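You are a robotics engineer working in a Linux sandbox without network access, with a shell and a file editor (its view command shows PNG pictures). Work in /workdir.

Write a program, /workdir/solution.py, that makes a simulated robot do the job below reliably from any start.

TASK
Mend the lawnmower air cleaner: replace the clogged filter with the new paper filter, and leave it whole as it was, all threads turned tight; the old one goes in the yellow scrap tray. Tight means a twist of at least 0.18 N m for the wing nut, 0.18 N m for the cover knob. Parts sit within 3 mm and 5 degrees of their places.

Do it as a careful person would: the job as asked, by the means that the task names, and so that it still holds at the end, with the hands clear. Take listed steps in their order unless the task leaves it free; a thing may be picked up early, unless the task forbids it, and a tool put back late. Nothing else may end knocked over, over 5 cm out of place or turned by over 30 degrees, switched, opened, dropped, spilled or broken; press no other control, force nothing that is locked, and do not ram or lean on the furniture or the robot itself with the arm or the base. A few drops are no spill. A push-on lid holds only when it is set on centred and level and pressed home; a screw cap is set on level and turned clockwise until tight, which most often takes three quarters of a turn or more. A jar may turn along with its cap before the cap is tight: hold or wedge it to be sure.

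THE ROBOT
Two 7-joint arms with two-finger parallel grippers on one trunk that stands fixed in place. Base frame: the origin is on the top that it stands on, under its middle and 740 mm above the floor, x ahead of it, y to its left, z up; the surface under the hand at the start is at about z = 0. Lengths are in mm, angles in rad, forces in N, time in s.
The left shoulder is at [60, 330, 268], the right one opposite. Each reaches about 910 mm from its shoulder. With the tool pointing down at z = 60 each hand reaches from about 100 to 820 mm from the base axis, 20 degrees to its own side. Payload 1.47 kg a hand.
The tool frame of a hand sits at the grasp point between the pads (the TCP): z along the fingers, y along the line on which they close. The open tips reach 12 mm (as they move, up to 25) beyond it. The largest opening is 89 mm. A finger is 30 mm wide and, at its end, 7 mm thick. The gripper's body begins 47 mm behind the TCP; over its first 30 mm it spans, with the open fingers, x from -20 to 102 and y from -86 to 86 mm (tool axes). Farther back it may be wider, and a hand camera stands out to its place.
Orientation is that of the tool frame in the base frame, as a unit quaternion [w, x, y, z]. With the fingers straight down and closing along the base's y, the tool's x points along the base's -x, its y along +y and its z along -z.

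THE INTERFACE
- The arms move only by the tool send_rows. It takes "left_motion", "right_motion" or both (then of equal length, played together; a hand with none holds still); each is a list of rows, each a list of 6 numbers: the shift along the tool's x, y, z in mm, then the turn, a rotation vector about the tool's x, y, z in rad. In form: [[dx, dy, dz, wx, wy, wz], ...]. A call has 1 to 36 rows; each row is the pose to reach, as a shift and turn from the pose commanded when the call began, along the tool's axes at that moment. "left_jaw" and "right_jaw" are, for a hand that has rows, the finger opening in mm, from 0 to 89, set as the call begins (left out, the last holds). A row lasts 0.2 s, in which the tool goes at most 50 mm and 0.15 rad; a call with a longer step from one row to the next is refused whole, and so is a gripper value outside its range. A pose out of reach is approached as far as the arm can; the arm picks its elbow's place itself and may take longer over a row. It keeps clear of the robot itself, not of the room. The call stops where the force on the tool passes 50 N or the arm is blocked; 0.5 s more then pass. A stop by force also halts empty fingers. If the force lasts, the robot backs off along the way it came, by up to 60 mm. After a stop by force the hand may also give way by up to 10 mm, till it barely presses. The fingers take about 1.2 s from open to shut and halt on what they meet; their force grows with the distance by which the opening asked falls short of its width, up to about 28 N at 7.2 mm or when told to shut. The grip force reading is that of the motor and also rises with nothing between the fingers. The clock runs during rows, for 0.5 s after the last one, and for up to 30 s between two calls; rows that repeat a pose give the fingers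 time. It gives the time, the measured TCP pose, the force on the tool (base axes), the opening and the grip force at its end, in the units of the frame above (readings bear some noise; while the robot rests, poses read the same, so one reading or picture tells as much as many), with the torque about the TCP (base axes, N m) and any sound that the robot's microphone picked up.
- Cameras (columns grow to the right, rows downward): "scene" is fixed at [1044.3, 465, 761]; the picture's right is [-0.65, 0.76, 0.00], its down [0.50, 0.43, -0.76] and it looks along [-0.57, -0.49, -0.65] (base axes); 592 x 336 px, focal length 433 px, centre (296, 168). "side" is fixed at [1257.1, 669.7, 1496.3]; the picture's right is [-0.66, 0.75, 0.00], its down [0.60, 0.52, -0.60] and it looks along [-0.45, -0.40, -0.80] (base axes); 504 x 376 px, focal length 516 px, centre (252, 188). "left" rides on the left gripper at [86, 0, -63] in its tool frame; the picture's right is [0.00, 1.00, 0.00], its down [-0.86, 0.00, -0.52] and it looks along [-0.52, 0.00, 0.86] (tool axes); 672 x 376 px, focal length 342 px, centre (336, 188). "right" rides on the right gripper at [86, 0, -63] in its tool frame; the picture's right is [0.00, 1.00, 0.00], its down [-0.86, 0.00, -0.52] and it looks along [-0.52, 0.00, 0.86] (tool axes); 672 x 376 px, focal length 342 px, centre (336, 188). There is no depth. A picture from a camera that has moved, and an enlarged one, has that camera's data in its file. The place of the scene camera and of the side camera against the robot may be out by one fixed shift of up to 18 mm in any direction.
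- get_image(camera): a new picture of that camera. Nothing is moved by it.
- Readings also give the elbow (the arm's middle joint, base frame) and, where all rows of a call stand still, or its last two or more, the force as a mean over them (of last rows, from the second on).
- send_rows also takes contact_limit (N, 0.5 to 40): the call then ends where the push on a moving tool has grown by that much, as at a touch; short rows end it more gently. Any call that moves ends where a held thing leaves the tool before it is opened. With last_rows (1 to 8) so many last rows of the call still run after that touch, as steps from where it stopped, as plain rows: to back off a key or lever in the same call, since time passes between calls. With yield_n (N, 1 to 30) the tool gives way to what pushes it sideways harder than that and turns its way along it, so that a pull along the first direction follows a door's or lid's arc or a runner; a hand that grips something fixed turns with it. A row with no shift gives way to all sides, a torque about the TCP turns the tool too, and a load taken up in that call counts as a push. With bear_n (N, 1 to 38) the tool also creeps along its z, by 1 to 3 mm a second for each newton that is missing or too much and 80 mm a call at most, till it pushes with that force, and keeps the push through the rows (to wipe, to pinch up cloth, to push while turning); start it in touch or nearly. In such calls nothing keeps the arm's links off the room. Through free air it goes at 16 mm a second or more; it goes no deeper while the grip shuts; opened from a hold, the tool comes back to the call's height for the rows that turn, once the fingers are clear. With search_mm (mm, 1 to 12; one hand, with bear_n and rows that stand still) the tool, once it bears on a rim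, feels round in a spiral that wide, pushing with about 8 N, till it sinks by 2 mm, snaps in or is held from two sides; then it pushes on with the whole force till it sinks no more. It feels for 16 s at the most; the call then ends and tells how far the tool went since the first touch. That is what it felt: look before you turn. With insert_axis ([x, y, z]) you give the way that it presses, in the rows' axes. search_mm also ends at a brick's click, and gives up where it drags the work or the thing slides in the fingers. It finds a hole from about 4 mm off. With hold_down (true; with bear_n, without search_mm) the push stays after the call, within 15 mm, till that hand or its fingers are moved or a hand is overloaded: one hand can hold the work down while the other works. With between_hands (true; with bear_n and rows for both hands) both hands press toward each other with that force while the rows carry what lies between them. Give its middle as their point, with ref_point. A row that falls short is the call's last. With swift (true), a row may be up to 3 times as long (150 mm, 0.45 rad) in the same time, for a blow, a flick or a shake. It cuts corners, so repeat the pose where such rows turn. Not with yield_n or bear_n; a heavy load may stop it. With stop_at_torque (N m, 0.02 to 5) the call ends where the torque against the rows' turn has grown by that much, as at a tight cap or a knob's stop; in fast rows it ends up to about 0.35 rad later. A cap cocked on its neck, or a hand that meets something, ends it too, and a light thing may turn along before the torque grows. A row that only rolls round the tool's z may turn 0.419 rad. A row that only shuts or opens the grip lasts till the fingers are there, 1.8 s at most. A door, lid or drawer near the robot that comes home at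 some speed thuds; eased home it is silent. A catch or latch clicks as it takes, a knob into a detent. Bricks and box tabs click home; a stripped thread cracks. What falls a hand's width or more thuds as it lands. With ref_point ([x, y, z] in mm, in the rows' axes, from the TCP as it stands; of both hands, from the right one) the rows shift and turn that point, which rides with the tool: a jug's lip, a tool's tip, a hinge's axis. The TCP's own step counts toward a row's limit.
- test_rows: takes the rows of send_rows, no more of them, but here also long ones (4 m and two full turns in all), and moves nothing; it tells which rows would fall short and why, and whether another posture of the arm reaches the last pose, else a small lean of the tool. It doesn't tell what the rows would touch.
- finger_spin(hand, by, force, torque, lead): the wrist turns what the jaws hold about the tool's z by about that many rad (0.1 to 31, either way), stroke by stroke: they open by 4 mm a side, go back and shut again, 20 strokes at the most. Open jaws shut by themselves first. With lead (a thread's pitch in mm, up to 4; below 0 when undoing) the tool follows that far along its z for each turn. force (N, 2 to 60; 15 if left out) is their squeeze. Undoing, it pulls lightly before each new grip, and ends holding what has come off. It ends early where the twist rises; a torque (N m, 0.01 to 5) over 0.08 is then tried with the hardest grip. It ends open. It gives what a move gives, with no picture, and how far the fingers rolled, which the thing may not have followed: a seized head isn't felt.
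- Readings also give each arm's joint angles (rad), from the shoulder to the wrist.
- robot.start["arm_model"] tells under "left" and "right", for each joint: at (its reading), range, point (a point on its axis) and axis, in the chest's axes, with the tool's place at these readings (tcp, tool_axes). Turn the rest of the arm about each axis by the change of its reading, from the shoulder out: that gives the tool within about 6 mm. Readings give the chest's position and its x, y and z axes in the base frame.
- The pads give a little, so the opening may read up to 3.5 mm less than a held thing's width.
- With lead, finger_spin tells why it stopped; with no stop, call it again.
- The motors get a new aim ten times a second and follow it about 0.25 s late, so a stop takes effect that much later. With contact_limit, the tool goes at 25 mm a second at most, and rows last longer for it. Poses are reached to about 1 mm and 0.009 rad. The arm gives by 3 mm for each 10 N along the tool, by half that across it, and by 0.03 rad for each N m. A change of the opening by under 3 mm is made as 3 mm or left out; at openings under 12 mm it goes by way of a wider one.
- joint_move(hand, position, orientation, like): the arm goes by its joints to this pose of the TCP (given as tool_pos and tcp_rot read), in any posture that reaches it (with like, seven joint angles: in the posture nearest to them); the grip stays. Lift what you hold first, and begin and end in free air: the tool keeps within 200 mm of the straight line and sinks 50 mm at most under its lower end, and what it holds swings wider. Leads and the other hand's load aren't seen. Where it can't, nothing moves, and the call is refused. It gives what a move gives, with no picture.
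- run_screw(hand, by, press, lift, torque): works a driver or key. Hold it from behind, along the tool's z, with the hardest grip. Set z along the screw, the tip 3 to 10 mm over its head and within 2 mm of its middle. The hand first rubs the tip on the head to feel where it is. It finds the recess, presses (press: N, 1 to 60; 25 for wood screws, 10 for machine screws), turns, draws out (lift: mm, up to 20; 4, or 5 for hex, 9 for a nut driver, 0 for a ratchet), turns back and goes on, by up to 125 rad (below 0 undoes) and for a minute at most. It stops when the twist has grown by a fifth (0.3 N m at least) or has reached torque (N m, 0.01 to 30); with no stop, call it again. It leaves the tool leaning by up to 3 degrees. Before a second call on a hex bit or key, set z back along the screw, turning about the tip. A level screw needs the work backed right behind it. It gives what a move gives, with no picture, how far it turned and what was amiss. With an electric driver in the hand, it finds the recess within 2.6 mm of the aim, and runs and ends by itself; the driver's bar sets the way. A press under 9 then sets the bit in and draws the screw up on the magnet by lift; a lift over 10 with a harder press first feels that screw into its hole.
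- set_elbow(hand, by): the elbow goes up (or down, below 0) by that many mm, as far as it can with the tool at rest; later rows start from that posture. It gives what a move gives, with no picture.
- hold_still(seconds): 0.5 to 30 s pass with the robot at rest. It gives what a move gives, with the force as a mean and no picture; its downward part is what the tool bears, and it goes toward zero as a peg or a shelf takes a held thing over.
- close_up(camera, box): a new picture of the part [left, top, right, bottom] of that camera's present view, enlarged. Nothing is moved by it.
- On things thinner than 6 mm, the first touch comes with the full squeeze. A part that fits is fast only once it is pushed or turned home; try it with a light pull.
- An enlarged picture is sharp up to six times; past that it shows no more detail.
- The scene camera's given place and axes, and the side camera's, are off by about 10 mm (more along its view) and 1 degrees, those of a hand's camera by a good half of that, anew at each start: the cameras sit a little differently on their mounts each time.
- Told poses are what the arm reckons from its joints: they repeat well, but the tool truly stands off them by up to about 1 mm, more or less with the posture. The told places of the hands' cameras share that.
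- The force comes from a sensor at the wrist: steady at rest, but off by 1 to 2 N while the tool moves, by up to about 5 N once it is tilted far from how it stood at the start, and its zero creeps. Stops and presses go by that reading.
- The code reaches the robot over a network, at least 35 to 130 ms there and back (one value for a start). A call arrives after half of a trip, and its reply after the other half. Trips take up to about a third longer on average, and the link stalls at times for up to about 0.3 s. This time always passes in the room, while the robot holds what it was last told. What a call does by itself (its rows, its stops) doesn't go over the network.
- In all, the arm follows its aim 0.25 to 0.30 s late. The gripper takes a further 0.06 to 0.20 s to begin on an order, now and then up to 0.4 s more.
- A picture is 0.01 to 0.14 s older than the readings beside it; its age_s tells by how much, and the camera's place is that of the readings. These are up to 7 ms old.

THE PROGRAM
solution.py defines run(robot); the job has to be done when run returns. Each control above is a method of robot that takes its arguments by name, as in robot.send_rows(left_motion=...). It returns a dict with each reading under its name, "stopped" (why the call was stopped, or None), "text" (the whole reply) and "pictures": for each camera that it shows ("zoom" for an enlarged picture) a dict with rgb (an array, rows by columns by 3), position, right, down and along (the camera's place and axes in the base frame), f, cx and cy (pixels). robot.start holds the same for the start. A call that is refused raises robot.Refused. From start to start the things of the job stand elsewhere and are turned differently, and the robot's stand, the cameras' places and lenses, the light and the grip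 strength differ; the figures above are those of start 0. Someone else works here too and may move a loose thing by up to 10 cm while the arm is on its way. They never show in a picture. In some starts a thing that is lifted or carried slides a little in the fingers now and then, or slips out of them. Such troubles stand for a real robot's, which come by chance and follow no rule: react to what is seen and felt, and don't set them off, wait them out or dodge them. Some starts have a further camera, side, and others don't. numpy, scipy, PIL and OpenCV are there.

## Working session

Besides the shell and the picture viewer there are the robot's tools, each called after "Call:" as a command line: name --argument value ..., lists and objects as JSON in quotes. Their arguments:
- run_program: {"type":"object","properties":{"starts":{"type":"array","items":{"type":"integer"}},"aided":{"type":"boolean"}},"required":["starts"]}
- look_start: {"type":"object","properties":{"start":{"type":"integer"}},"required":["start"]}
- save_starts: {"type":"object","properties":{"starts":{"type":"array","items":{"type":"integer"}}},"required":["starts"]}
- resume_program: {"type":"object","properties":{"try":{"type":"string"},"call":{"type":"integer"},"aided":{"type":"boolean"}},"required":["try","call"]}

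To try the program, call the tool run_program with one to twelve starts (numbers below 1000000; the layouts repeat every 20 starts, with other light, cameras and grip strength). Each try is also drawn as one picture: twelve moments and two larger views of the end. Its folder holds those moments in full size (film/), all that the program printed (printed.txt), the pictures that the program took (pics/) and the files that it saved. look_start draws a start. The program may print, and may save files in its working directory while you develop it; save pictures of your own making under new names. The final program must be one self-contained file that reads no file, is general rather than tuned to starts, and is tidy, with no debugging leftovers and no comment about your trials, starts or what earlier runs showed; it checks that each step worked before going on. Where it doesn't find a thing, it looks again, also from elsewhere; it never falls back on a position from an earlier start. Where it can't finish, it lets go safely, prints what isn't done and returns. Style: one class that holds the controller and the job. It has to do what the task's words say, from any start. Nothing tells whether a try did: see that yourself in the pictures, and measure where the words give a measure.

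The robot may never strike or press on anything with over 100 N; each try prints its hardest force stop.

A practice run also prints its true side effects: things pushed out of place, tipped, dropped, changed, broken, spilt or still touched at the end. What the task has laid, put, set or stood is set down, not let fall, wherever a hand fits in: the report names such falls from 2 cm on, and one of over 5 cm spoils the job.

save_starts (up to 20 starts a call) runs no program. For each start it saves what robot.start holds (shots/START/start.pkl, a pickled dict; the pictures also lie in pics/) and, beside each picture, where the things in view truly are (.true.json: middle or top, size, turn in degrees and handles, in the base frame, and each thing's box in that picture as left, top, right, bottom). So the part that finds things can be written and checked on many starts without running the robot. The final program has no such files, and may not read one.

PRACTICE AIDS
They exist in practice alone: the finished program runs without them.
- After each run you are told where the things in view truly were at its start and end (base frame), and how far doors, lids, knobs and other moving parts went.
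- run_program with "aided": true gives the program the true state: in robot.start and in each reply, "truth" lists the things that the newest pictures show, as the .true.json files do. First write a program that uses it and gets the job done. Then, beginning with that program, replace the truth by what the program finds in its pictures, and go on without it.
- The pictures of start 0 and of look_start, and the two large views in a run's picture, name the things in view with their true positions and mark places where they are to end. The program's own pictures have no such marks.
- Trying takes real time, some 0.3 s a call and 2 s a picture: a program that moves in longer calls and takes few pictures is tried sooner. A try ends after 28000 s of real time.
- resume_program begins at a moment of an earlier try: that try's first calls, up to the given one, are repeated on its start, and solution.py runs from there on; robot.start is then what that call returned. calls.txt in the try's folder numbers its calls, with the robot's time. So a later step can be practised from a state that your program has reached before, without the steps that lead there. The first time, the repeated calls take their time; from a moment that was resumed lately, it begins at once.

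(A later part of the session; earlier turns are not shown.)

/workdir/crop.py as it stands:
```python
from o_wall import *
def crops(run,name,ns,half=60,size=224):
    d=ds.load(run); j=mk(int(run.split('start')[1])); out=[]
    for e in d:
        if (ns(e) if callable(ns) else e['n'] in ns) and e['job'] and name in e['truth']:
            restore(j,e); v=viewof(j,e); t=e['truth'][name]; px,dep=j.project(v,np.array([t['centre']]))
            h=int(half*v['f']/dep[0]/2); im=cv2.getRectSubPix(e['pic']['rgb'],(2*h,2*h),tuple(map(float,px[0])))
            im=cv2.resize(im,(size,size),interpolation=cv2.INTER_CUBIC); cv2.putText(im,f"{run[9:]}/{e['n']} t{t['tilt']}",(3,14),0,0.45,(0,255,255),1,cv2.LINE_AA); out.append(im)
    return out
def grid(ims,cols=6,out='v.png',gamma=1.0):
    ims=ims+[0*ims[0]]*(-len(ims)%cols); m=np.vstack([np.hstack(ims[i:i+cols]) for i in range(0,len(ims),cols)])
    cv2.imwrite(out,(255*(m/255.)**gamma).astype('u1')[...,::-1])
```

```bash
cd /workdir && wc -l job2.py dbg2.py har.py o_*.py crop.py && sed -n 1,420p job2.py
```

```text
 1268 job2.py
   74 dbg2.py
   48 har.py
   22 o_ex.py
   20 o_gr.py
   14 o_grasp.py
   13 o_knobstud.py
   19 o_loc.py
   21 o_nutstud.py
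   20 o_nutstud2.py
   11 o_scores.py
   21 o_stud.py
   32 o_sur.py
   38 o_wall.py
   12 crop.py
 1633 total
"""Replace the filter of a lawnmower air cleaner.

Lengths are in mm and angles in rad. A thing's pose is (x, y, heading, tip, floor): where its middle
is, how it is turned, how far its axis is tipped from upright, and the height that it rests on.
A hand's roll is its turn about the tool's axis, counted from "camera pointing away from the shoulder".
"""
import contextlib
import itertools

import cv2
import numpy as np
from scipy.optimize import minimize
from scipy.spatial.transform import Rotation

PI = np.pi
UP = np.array([0.0, 0.0, 1.0])
DOWN = np.diag([1.0, -1.0, -1.0])
HANDS = ("left", "right")
OTHER = {"left": "right", "right": "left"}


def wrap(angle):
    return (angle + PI) % (2 * PI) - PI


def turn(heading, tip=0.0):
    """Rotation by tip about y, then by heading about z."""
    c, s, ct, st = np.cos(heading), np.sin(heading), np.cos(tip), np.sin(tip)
    return np.array([[c * ct, -s, c * st], [s * ct, c, s * st], [-st, 0, ct]])


def at(xy, z):
    return np.array([xy[0], xy[1], z], float)


def lathe(*rings):
    """Points on a solid of revolution, from (radius, height) pairs."""
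    a = np.linspace(0, 2 * PI, 32, endpoint=False)
    return np.concatenate([np.column_stack([r * np.cos(a), r * np.sin(a), 0 * a + z]) for r, z in rings])


def block(xs, ys, zs):
    return np.array([(x, y, z) for x in xs for y in ys for z in zs], float)


# seat: height of its foot on the carburettor; rest: how high over the seat it stops when merely put on the stud;
# width: where it is gripped for fitting; pitch: of its thread; tips: how far its axis can be from upright once it has fallen.
PARTS = {
    "old filter": dict(radius=28, height=52, seat=78, rest=0, width=56, opening=74, tips=[PI / 2]),
    "new filter": dict(radius=28, height=52, seat=78, rest=0, width=56, opening=78, tips=[PI / 2]),
    "nut": dict(radius=17, height=14, seat=130, rest=7.5, width=15.6, opening=46, pitch=1.25, tips=[PI / 2, -PI / 2, 2.29, PI]),
    "cover": dict(radius=38.5, height=82, seat=72, rest=0, width=47.6, opening=68, tips=[PI / 2, PI]),
    "knob": dict(radius=17, height=19, seat=154, rest=4.6, width=33.5, opening=48, pitch=1.0, tips=[PI / 2]),
}
# Ways to grip a part, the one for fitting it first: the jaws' directions, how high on it they pinch, and its width there.
RING, ENDS = lathe((1, 0)), np.array([UP, -UP])
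GRIPS = {
    "old filter": [(RING, 45, 56), (ENDS, 26, 52)],
    "new filter": [(RING, 41, 56), (ENDS, 26, 52)],
    "nut": [(RING[::16], 7, 15.6), (RING[8::16], 8, 34), (ENDS, 7, 14)],
    "cover": [(RING, 76, 47.6), (RING[::2], 20, 76.5), (RING[::2], 45, 76.5)],
    "knob": [(RING, 9.5, 33.5), (ENDS, 9.5, 19)],
}
STUD_TOP = 168
FINGER = 24  # from the TCP to the fingertips
CLEAR = 2.3  # how far the fingertips stay above what a low part stands on
TIGHT = 0.36  # N m, twice the least that is asked
PLAIN_POSTURE = [0.5, -0.3, 0.0, 2.1, 0.0, 1.4, 0.0]  # joint angles: elbow up, fingers down

# What things look like: a colour, and convex pieces with how much of that colour each shows.
FILTER = [(1, lathe((28, 0), (28, 5))), (0, lathe((27, 5), (27, 46.2))), (1, lathe((28, 46.2), (28, 52))),
          (1, lathe((28, 52))), (0, lathe((4.4, 52.1))), (0, lathe((4.4, -0.1)))]
SHAPES = {
    "old filter": ("red", FILTER),
    "new filter": ("red", FILTER),
    "nut": ("grey", [(0.6, lathe((8.1, 0), (8.1, 6.7))), (1, lathe((8.1, 6.7))), (0.3, lathe((4.2, 6.8))),
                     *[(value, block((-1.7, 1.7), (7 * s, 16.4 * s), zs))
                       for s in (-1, 1) for value, zs in ((0.6, (3, 12)), (1, (11.5, 12.6)))]]),
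    "cover": ("red", [(1, lathe((38.1, 0), (38.1, 59), (35.3, 62.8))), (1, lathe((35.3, 62.8))),
                      (1, lathe((24.1, 62.8), (24.1, 80), (23.1, 82))), (1, lathe((23.1, 82))),
                      (0, lathe((3.4, 82.1))), (0, lathe((35.5, -0.1)))]),
    "knob": ("black", [(1, lathe((16.6, 0), (16.6, 16.7))), (1, lathe((16.6, 16.7), (3, 19)))]),
    "carburettor": ("green", [(1, block((-95, 95), (-69.5, 69.5), (0, 9.6))), (0, lathe((41, 70), (41, 76)))]),
    "stud": ("grey", [(0.6, lathe((r, low), (r, high)))
                      for r, low, high in ((4, 0, 48), (4, 52, 60), (2.5, 60, 76), (2.5, 76, 90))]),
    "tray": ("yellow", [(1, np.vstack([block((-70, 70), (-50, 50), [0]), block((-75, 75), (-55, 55), [35])]))]),
    "leaflet": ("white", [(1, np.vstack([block(np.linspace(-210, 210, 9), [141 * s - 96], [265 * s])
                                         for s in np.linspace(0, 1, 7)]))]),
}
CORNERS = {name: np.vstack([points for _, points in pieces]) for name, (_, pieces) in SHAPES.items()}
CORNERS["nut"] = np.vstack([CORNERS["nut"], block((-2, 2), (-17, 17), [14])])
SIZES = {name: np.ptp(points, axis=0).max() for name, points in CORNERS.items()}
MAST = [lathe((50, 0), (50, 90)), block((-115, 68), (-35, 35), (85, 105)), lathe(*[(22, z) for z in range(100, 700, 60)])]
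BENCH = np.stack(np.meshgrid(np.arange(-150, 1000, 10.0), np.arange(-800, 800, 10.0), indexing="ij"), axis=-1)


class Job:
    """The controller and the job. A step that goes wrong raises RuntimeError and is tried again."""

    def __init__(self, robot):
        self.robot = robot
        self.state = dict(robot.start)
        chest = np.array(robot.start["chest position"])
        self.shoulder = {hand: chest + robot.start["arm_model"][hand]["point"][1] for hand in HANDS}
        self.aim = {hand: self.tool(hand) for hand in HANDS}  # the poses last commanded
        self.mount = {hand: np.zeros(6) for hand in HANDS}  # each camera's shift and turn from its told place
        self.main = self.hand = "right"  # the hand that works on the stud, and the hand in use
        self.stack = ["old filter", "nut", "cover", "knob"]  # what is on the stud, from below
        self.places = {}  # poses of the other things
        self.unsure = {}  # parts that may have fallen or been pushed, and where they were then
        self.held = None
        self.width = 0.0  # the opening at which it is held
        self.grip = None  # the held part's foot and axes in the tool frame
        self.true_grip = False  # whether it is held as was meant, and not just somehow
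        self.released = {}  # the tool's orientation when each part was set down
        self.missed = []  # tool poses from which a part could not be seen, gripped or set down
        self.first_views = []  # the bench before any part was moved
        self.wood = np.zeros(BENCH.shape[:2])  # evidence that the bench is bare
        self.wall = np.zeros(2), 1000.0  # its normal and its distance from the origin

    # ---- Arm geometry

    def tool(self, hand):
        w, x, y, z = self.state[hand + "_tcp_rot"]
        return np.array(self.state[hand + "_tool_pos"], float), Rotation.from_quat([x, y, z, w]).as_matrix()

    def azimuth(self, hand, p):
        return np.arctan2(p[..., 1] - self.shoulder[hand][1], p[..., 0] - self.shoulder[hand][0])

    def radius(self, hand, p):
        return np.linalg.norm(p[..., :2] - self.shoulder[hand][:2], axis=-1)

    def axes(self, hand, p, roll, z=-UP):
        x = turn(self.azimuth(hand, p - 200 * z) - roll)[:, 0]
        x = x - x @ z / (1 - z[2]) * (z - UP)
        return np.column_stack([x, np.cross(z, x), z])

    def roll(self, hand, p, R):
        x, z = R[..., 0], R[..., 2]
        level = x + x[..., 2:] / (1 - z[..., 2:]) * z
        return wrap(self.azimuth(hand, p - 200 * z) - np.arctan2(level[..., 1], level[..., 0]))

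    def stretch(self, hand, p, z=-UP):
        """Distance from shoulder to wrist, which can be 649 at the most."""
        out = p - 247 * z - self.shoulder[hand]
        along = (out * z).sum(axis=-1)
        return np.hypot(np.sqrt(np.maximum((out ** 2).sum(axis=-1) - along ** 2, 0)) - 76, along)

    def tilt_for(self, hand, p):
        """The least outward tilt with which the hand reaches p, or None."""
        for tilt in (0, 0.15, 0.3, 0.45, 0.6):
            if self.radius(hand, p) > 200 and self.stretch(hand, p, turn(self.azimuth(hand, p), -tilt) @ -UP) < 630:
                return tilt
        return None

    # ---- Free space

    def wall_gap(self, p):
        return self.wall[1] - p[..., :2] @ self.wall[0]

    def columns(self, but=None):
        """Obstacles as upright columns (x, y, radius, bottom, top)."""
        columns = [(0, 0, 48, 0, 90), (30, 0, 42, 85, 105), (-70, 0, 42, 0, 125), (0, 0, 20, 0, 900)]
        for hand in HANDS:
            columns += [(*self.shoulder[hand][:2], *size) for size in ((64, 0, 14), (56, 0, 900), (95, 170, 380))]
        for name, pose in self.places.items():
            if name == "leaflet":
                local = [(u, v, 14, min(265, (v + 100) * 1.9))
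                         for u in np.linspace(-200, 200, 17) for v in (-86, -66, -46, -20, 10, 45, 85)]
            elif name == "tray":
                local = [(u, v, 4, 35) for u in np.linspace(-72, 72, 11) for v in np.linspace(-52, 52, 8)
                         if abs(u) > 70 or abs(v) > 50] + [(u, 0, 50, 4) for u in (-22, 22)]
            elif name == "carburettor":
                local = [(u, v, 25, 10) for u in (-72, -24, 24, 72) for v in (-47, 0, 47)]
                local += [(u, 0, 32, 76) for u in (-60, 60)] + [(0, 0, 42, 76), (0, 0, 8, STUD_TOP)]
                local += [(0, 0, PARTS[n]["radius"], PARTS[n]["seat"] + PARTS[n]["height"]) for n in self.stack if n != but]
            else:
                points = np.vstack(self.solids(name, pose))
                local = [(0, 0, np.linalg.norm(points[:, :2] - pose[:2], axis=1).max(), points[:, 2].max())] * (name != but)
            columns += [(*(pose[:2] + turn(pose[2])[:2, :2] @ (u, v)), r, 0, top) for u, v, r, top in local]
        return np.array(columns, float)

    def balls(self, opening, carried=False):
        """The hand, and what it carries, as balls (x, y, z, radius) in the tool frame."""
        gap, tip = opening / 2, 25 - 13 * (opening / 89) ** 3
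        balls = [(0, 0, -125, 45), (0, 0, -185, 48), (0, 0, -247, 60), (86, 0, -66, 20), (55, 0, -85, 18), (-50, 0, -100, 27)]
        for s in (-1, 1):
            balls += [(x, s * (gap + 3), tip - 6, 6) for x in (-9, 0, 9)] + [(x, s * (gap + 6), -3, 9) for x in (-7, 7)]
            balls += [(0, s * (gap + 11), -24, 16), (0, s * (gap + 21), -55, 20), (0, s * 25, -80, 32)]
        if carried:
            (foot, axes), r, h = self.grip, PARTS[self.held]["radius"], PARTS[self.held]["height"]
            points = np.vstack([lathe((0.6 * r, z))[::4] for z in (0.3 * r, h - 0.3 * r)] + [[0, 0, 0.3 * r]])
            balls += [(*point, 0.45 * r) for point in foot + points @ axes.T]
        return np.array(balls, float)

    def gaps(self, P, R, balls, columns):
        """For each tool pose and ball: its centre, and its distance from the nearest column."""
        centres = P[:, None] + np.einsum("nij,bj->nbi", R, balls[:, :3])
        x, y, z = centres.astype(np.float32).transpose(2, 0, 1)[..., None]
        cx, cy, r, bottom, top = columns.astype(np.float32).T
        across, above = np.hypot(x - cx, y - cy) - r, np.maximum(z - top, bottom - z)
        gap = np.hypot(np.maximum(across, 0), np.maximum(above, 0)) + np.minimum(np.maximum(across, above), 0)
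        return centres, gap.min(axis=2) - balls[:, 3]

    def strain(self, hand, P, R, opening, but=None):
        """A cost for each tool pose: near 0 if it is roomy and easy to reach, over 20 if it won't do."""
        balls = self.balls(opening)
        centres, gap = self.gaps(P, R, balls, self.columns(but))
        gap = np.minimum(gap, np.minimum(self.wall_gap(centres) + 10, 800 - abs(centres[..., 1])) - balls[:, 3])
        gap = np.where(balls[:, 2] < -40, np.minimum(gap, centres[..., 2] - balls[:, 3]) - 5, gap)
        cost = (2 * np.exp(-np.maximum(gap, -40) / 4) + 0.1 * np.exp(-np.maximum(gap, 0) / 30)).sum(axis=1)
        z, roll = R[..., 2], self.roll(hand, P, R)
        lean = np.arccos(np.clip(-z[:, 2], -1, 1))
        cost += lean + 100 * np.maximum(0, abs(roll) - 2.3 + 0.5 * np.minimum(lean, 0.6))
        cost += np.maximum(0, np.maximum(self.stretch(hand, P, z), self.stretch(hand, P - 50 * z, z)) - 632)
        cost += 0.5 * np.maximum(0, 200 - self.radius(hand, P - 247 * z))
        outward = (self.radius(hand, P) - self.radius(hand, P - 100 * z)) / 100
        cost += 4 * np.maximum(0, outward - 0.35) * (self.radius(hand, P) < 680)  # the wrist may flip over
        cost += 0.3 * np.maximum(0, 230 - self.radius(OTHER[hand], P - 247 * z))
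        cost += 0.3 * np.maximum(0, 160 - self.radius(OTHER[hand], P + 86 * R[..., 0] - 63 * z))
        for p, S in self.missed:
            cost += 6 * (np.linalg.norm(P - p, axis=1) < 40) * (np.einsum("nij,ij->n", R, S) > 2.9)
        return cost + 0.03 * abs(roll - self.roll(hand, *self.aim[hand]))

    def free_spots(self, name, hands):
        """A few (cost, place) pairs on the bare bench where these hands can set the part down."""
        grid, columns = BENCH.reshape(-1, 2), self.columns(name)
        room = np.linalg.norm(grid[:, None] - columns[:, :2], axis=2) - columns[:, 2] - 35 * (columns[:, 4] > 70)
        bare = 10 * cv2.distanceTransform((self.wood > 0.2).astype(np.uint8), cv2.DIST_L2, 5).ravel()
        room = np.minimum.reduce([room.min(axis=1), bare + 10, self.wall_gap(grid) - 120]) - PARTS[name]["radius"]
        cost = np.linalg.norm(grid - self.places["carburettor"][:2], axis=1) + 6 * np.maximum(0, 60 - room) + 30 * np.maximum(0, 25 - room)
        cost += 8 * np.maximum(0, 170 - grid[:, 0]) + 3 * np.maximum(0, abs(grid[:, 1]) - 330)
        for hand in hands:
            r = self.radius(hand, grid)
            cost += 5 * np.maximum(0, np.maximum(280 - r, r - 590))
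            cost += 5 * np.maximum(0, 260 - self.radius(OTHER[hand], grid))
        spots = []
        for _ in range(6):
            best = np.argmin(cost)
            spots.append((cost[best] / 150, at(grid[best], 0)))
            cost[np.linalg.norm(grid - grid[best], axis=1) < 70] = np.inf
        return [(cost - spots[0][0], spot) for cost, spot in spots]

    # ---- Moving

    def order(self, control, **arguments):
        reply = getattr(self.robot, control)(**arguments)
        self.state.update(reply)
        return reply

    def rows(self, poses):
        (p0, R0), rows = self.aim[self.hand], [np.zeros(6)]
        for p, R in poses:
            swing = Rotation.from_matrix(R0.T @ R).as_rotvec()
            if np.linalg.norm(swing - rows[-1][3:]) > PI:  # past half a turn: go on the same way round
                swing *= 1 - 2 * PI / np.linalg.norm(swing)
            rows.append(np.append(R0.T @ (p - p0), swing))
        return {self.hand + "_motion": np.round(rows[1:], 5).tolist()}

    def play(self, poses, jaw=None, **limits):
        """Take the hand in use through these poses; returns why it stopped short, or None."""
        steps = []
        for (p, R), (q, S) in zip([self.aim[self.hand]] + poses, poses):
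            swing, shift = Rotation.from_matrix(R.T @ S).as_rotvec(), np.linalg.norm(q - p)
            only_rolls = shift < 0.95 and np.linalg.norm(swing[:2]) < 0.03
            n = int(max(shift / 49, np.linalg.norm(swing) / (0.41 if only_rolls else 0.148))) + 1
            steps += [(p + (q - p) * i / n, R @ Rotation.from_rotvec(swing * i / n).as_matrix()) for i in range(1, n + 1)]
        if jaw is not None:
            limits[self.hand + "_jaw"] = float(jaw)
        for i in range(0, len(steps), 36):
            reply = self.order("send_rows", **self.rows(steps[i:i + 36]), **limits)
            p, R = steps[i:i + 36][-1]
            self.aim[self.hand] = at(p, self.tool(self.hand)[0][2]) if "bear_n" in limits else p, R
            if reply["stopped"] or "out of reach" in reply["text"]:
                self.aim[self.hand] = self.tool(self.hand)
                if "left the tool" in reply["text"]:
                    raise RuntimeError(f"the {self.held} slipped out of the fingers")
                return reply["stopped"] or "a pose was out of reach"
        return None

    def route(self, way, R, step):
        """Poses through the points of a way, turning to R on its longest level leg and keeping within reach."""
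        hand = self.hand
        start, R0 = self.aim[hand]
        ends = np.array([[self.roll(hand, start, R0), *R0[:, 2]], [self.roll(hand, way[-1], R), *R[:, 2]]])
        farthest = max(638, self.stretch(hand, start, R0[:, 2]) + 1, self.stretch(hand, way[-1], R[:, 2]) + 1)
        spans = [np.linalg.norm((b - a)[:2]) for a, b in zip([start] + way, way)]
        turning = int(np.argmax(spans)) if max(spans) > 5 else (len(way) - 1) // 2
        t, poses = np.linspace(0, 1, 100), []
        for leg, end in enumerate(way):
            line = start + np.outer(t, end - start)
            attitude = ends[0] + np.outer(np.clip(t + leg - turning, 0, 1), ends[1] - ends[0])
            roll, z = attitude[:, 0], attitude[:, 1:] / np.linalg.norm(attitude[:, 1:], axis=1)[:, None]
            for centre, keep in ((np.zeros(2), 190), (self.shoulder[OTHER[hand]][:2], 290), (self.shoulder[hand][:2], 300)):
                out = line[:, :2] - centre
                r = np.linalg.norm(out, axis=1)
                line[:, :2] += out * np.maximum(0, np.minimum(r[0] + t * (r[-1] - r[0]), keep) / r - 1)[:, None]
            for _ in range(3):
                line[:, :2] -= out / r[:, None] * np.maximum(0, self.stretch(hand, line, z) - farthest)[:, None]
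            swing = np.hypot(np.diff(np.unwrap(self.azimuth(hand, line - 200 * z)) - roll), np.linalg.norm(np.diff(z, axis=0), axis=1))
            limit = 0.38 if np.linalg.norm(end - start) < 2 and z[:, 2].max() < -0.9998 else 0.135
            rows = np.append(0, np.cumsum(np.maximum(np.linalg.norm(np.diff(line, axis=0), axis=1) / step, swing / limit) + 1e-9))
            n = int(np.ceil(rows[-1]))
            for done in np.append(np.arange(0.5, n), n) / n if n > 1 else [1]:
                v = np.array([np.interp(done * rows[-1], rows, c) for c in np.column_stack([line, roll, z]).T])
                poses.append((v[:3], self.axes(hand, v[:3], v[3], v[4:] / np.linalg.norm(v[4:]))))
            start = end
        return poses

    def travel(self, way, R=None, jaw=None, step=None):
        hand = self.hand
        poses = self.route(way, self.aim[hand][1] if R is None else R, step or (25 if self.held else 45))
        at_a_time = 8 if self.wall_gap(self.shoulder[hand]) < 450 else len(poses)
        for i in range(0, len(poses), at_a_time):
            self.mind_elbow()
            stop = self.play(poses[i:i + at_a_time], jaw)
            if stop:
                if "out of reach" in stop:
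                    self.go_home()
                raise RuntimeError(stop)
        (p, R), (q, S) = self.aim[hand], self.tool(hand)
        self.aim[hand] = p + 0.4 * (q - p), Rotation.from_rotvec(0.4 * Rotation.from_matrix(S @ R.T).as_rotvec()).as_matrix() @ R

    def mind_elbow(self):
        """Swing the elbow away from the wall when it has drifted near it."""
        hand, shoulder = self.hand, self.shoulder[self.hand]
        p, R = self.aim[hand]
        side = turn(self.azimuth(hand, p))[:, 1]
        side = side * np.sign(self.wall_gap(shoulder + side) - self.wall_gap(shoulder))
        wrist = p - 247 * R[:, 2] - shoulder
        for _ in range(3):
            elbow = np.array(self.state[hand + "_elbow"])
            away, bend = (elbow - shoulder) @ side, np.linalg.norm(np.cross(elbow - shoulder, wrist)) / np.linalg.norm(wrist)
            if self.wall_gap(elbow) > (220 if away < 0 else 280) or away > min(120, 0.7 * bend):
                return
            self.order("set_elbow", hand=hand, by=-30 if away > 0 else 60)

    def way_to(self, p, R, opening):
        """Up, across and down to p, as low as clears everything."""
        start = self.aim[self.hand][0]
        columns = self.columns(self.held)
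        balls = self.balls(max(opening, self.state[self.hand + "_gripper_width"]), bool(self.held))
        for z in np.arange(max(start[2], p[2]), 900, 12):
            way = [at(start, z)] * int(z > start[2] + 1) + [at(p, z)] + [p] * int(z > p[2] + 1)
            level = [pose for pose in self.route(way, R, 25) if pose[0][2] > z - 0.5]
            centres, gap = self.gaps(*map(np.array, zip(*level)), balls, columns[columns[:, 4] < 300])
            if np.minimum(gap, centres[..., 2] - balls[:, 3]).min() > 14:
                return way
        return [p]

    def hop(self, p, R, jaw=None):
        self.mind_wrist()
        if self.aim[self.hand][1][2, 2] > -0.88 and not self.reaches(p, R, 0):
            self.go_home()
        self.travel(self.way_to(p, R, jaw or 0), R, jaw)

    def mind_wrist(self):
        twist, bend = self.state[self.hand + "_joint angles"][4:6]
        if abs(twist) > 1.9 or bend < 0:
            self.go_home()

    def go_home(self):
        """Rise, and take the arm by its joints to a plain posture over the middle of the bench."""
        hand = self.hand
        (p, R), home = self.aim[hand], at(self.shoulder[hand][:2] * (0, 0.5) + (350, 0), 380)
        self.play(self.route([at(p, max(p[2], 330))], R, 30))
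        x, y, z, w = Rotation.from_matrix(self.axes(hand, home, 0.0)).as_quat()
        self.order("joint_move", hand=hand, position=home.tolist(), orientation=[w, x, y, z], like=PLAIN_POSTURE)
        self.aim[hand] = self.tool(hand)

    def reaches(self, p, R, back):
        """Whether the arm can hop to `back` mm short of this pose and go in from there."""
        poses = self.route(self.way_to(p - back * R[:, 2], R, 0) + [p], R, 45)
        poses = poses[::-(len(poses) // 36 + 1)][::-1]
        return "fall short" not in self.robot.test_rows(**self.rows(poses))["text"]

    def slide(self, target, limit, step=5):
        """Go straight to target, gently; returns whether something was touched on the way."""
        p, R = self.aim[self.hand]
        n = max(1, int(np.ceil(np.linalg.norm(target - p) / step)))
        stop = self.play([(p + (target - p) * i / n, R) for i in range(1, n + 1)], contact_limit=limit)
        if stop and "as was asked" not in stop:
            raise RuntimeError(stop)
        if stop:
            way = (target - p) / np.linalg.norm(target - p)
            self.aim[self.hand] = p + way * (way @ (self.tool(self.hand)[0] - p)), R
        return bool(stop)

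    def twist(self, z, roll, step=0.38):
        """Poses that roll the hand on the stud's axis while it goes to height z."""
        p, R = self.aim[self.hand]
        first, stud = self.roll(self.hand, p, R), self.places["carburettor"]
        n = max(1, int(np.ceil(abs(roll - first) / step)))
        return [(at(stud, p[2] + (z - p[2]) * i / n), self.axes(self.hand, at(stud, z), first + (roll - first) * i / n))
                for i in range(1, n + 1)]

    def jaws(self, opening):
        self.play([self.aim[self.hand]], opening)
        return self.state[self.hand + "_gripper_width"]

    def stow(self):
        """Put the hand in use out of the other one's way."""
        hand = self.hand
        side = np.sign(self.shoulder[hand][1])
        spots = [at(self.shoulder[hand] + r * turn(side * a)[:, 0], 400) for r in (340, 470) for a in np.arange(-0.4, 1.45, 0.2)]
        poses = [(p, self.axes(hand, p, roll)) for p in spots for roll in np.linspace(-2, 2, 9) if abs(p[1]) < 680]
        P, R = map(np.array, zip(*poses))
        cost = self.strain(hand, P, R, 89) + np.maximum(0, 190 - self.wall_gap(P)) / 10
        cost -= (np.linalg.norm(P[:, :2] - self.places["carburettor"][:2], axis=1) + self.radius(hand, P)) / 200
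        self.hop(*poses[np.argmin(cost)], 89)
        if self.wall_gap(self.shoulder[hand]) > 450:
            self.order("set_elbow", hand=hand, by=150)

    def use(self, hand):
        if hand != self.hand:
            self.stow()
            self.hand = hand

    # ---- Seeing
```

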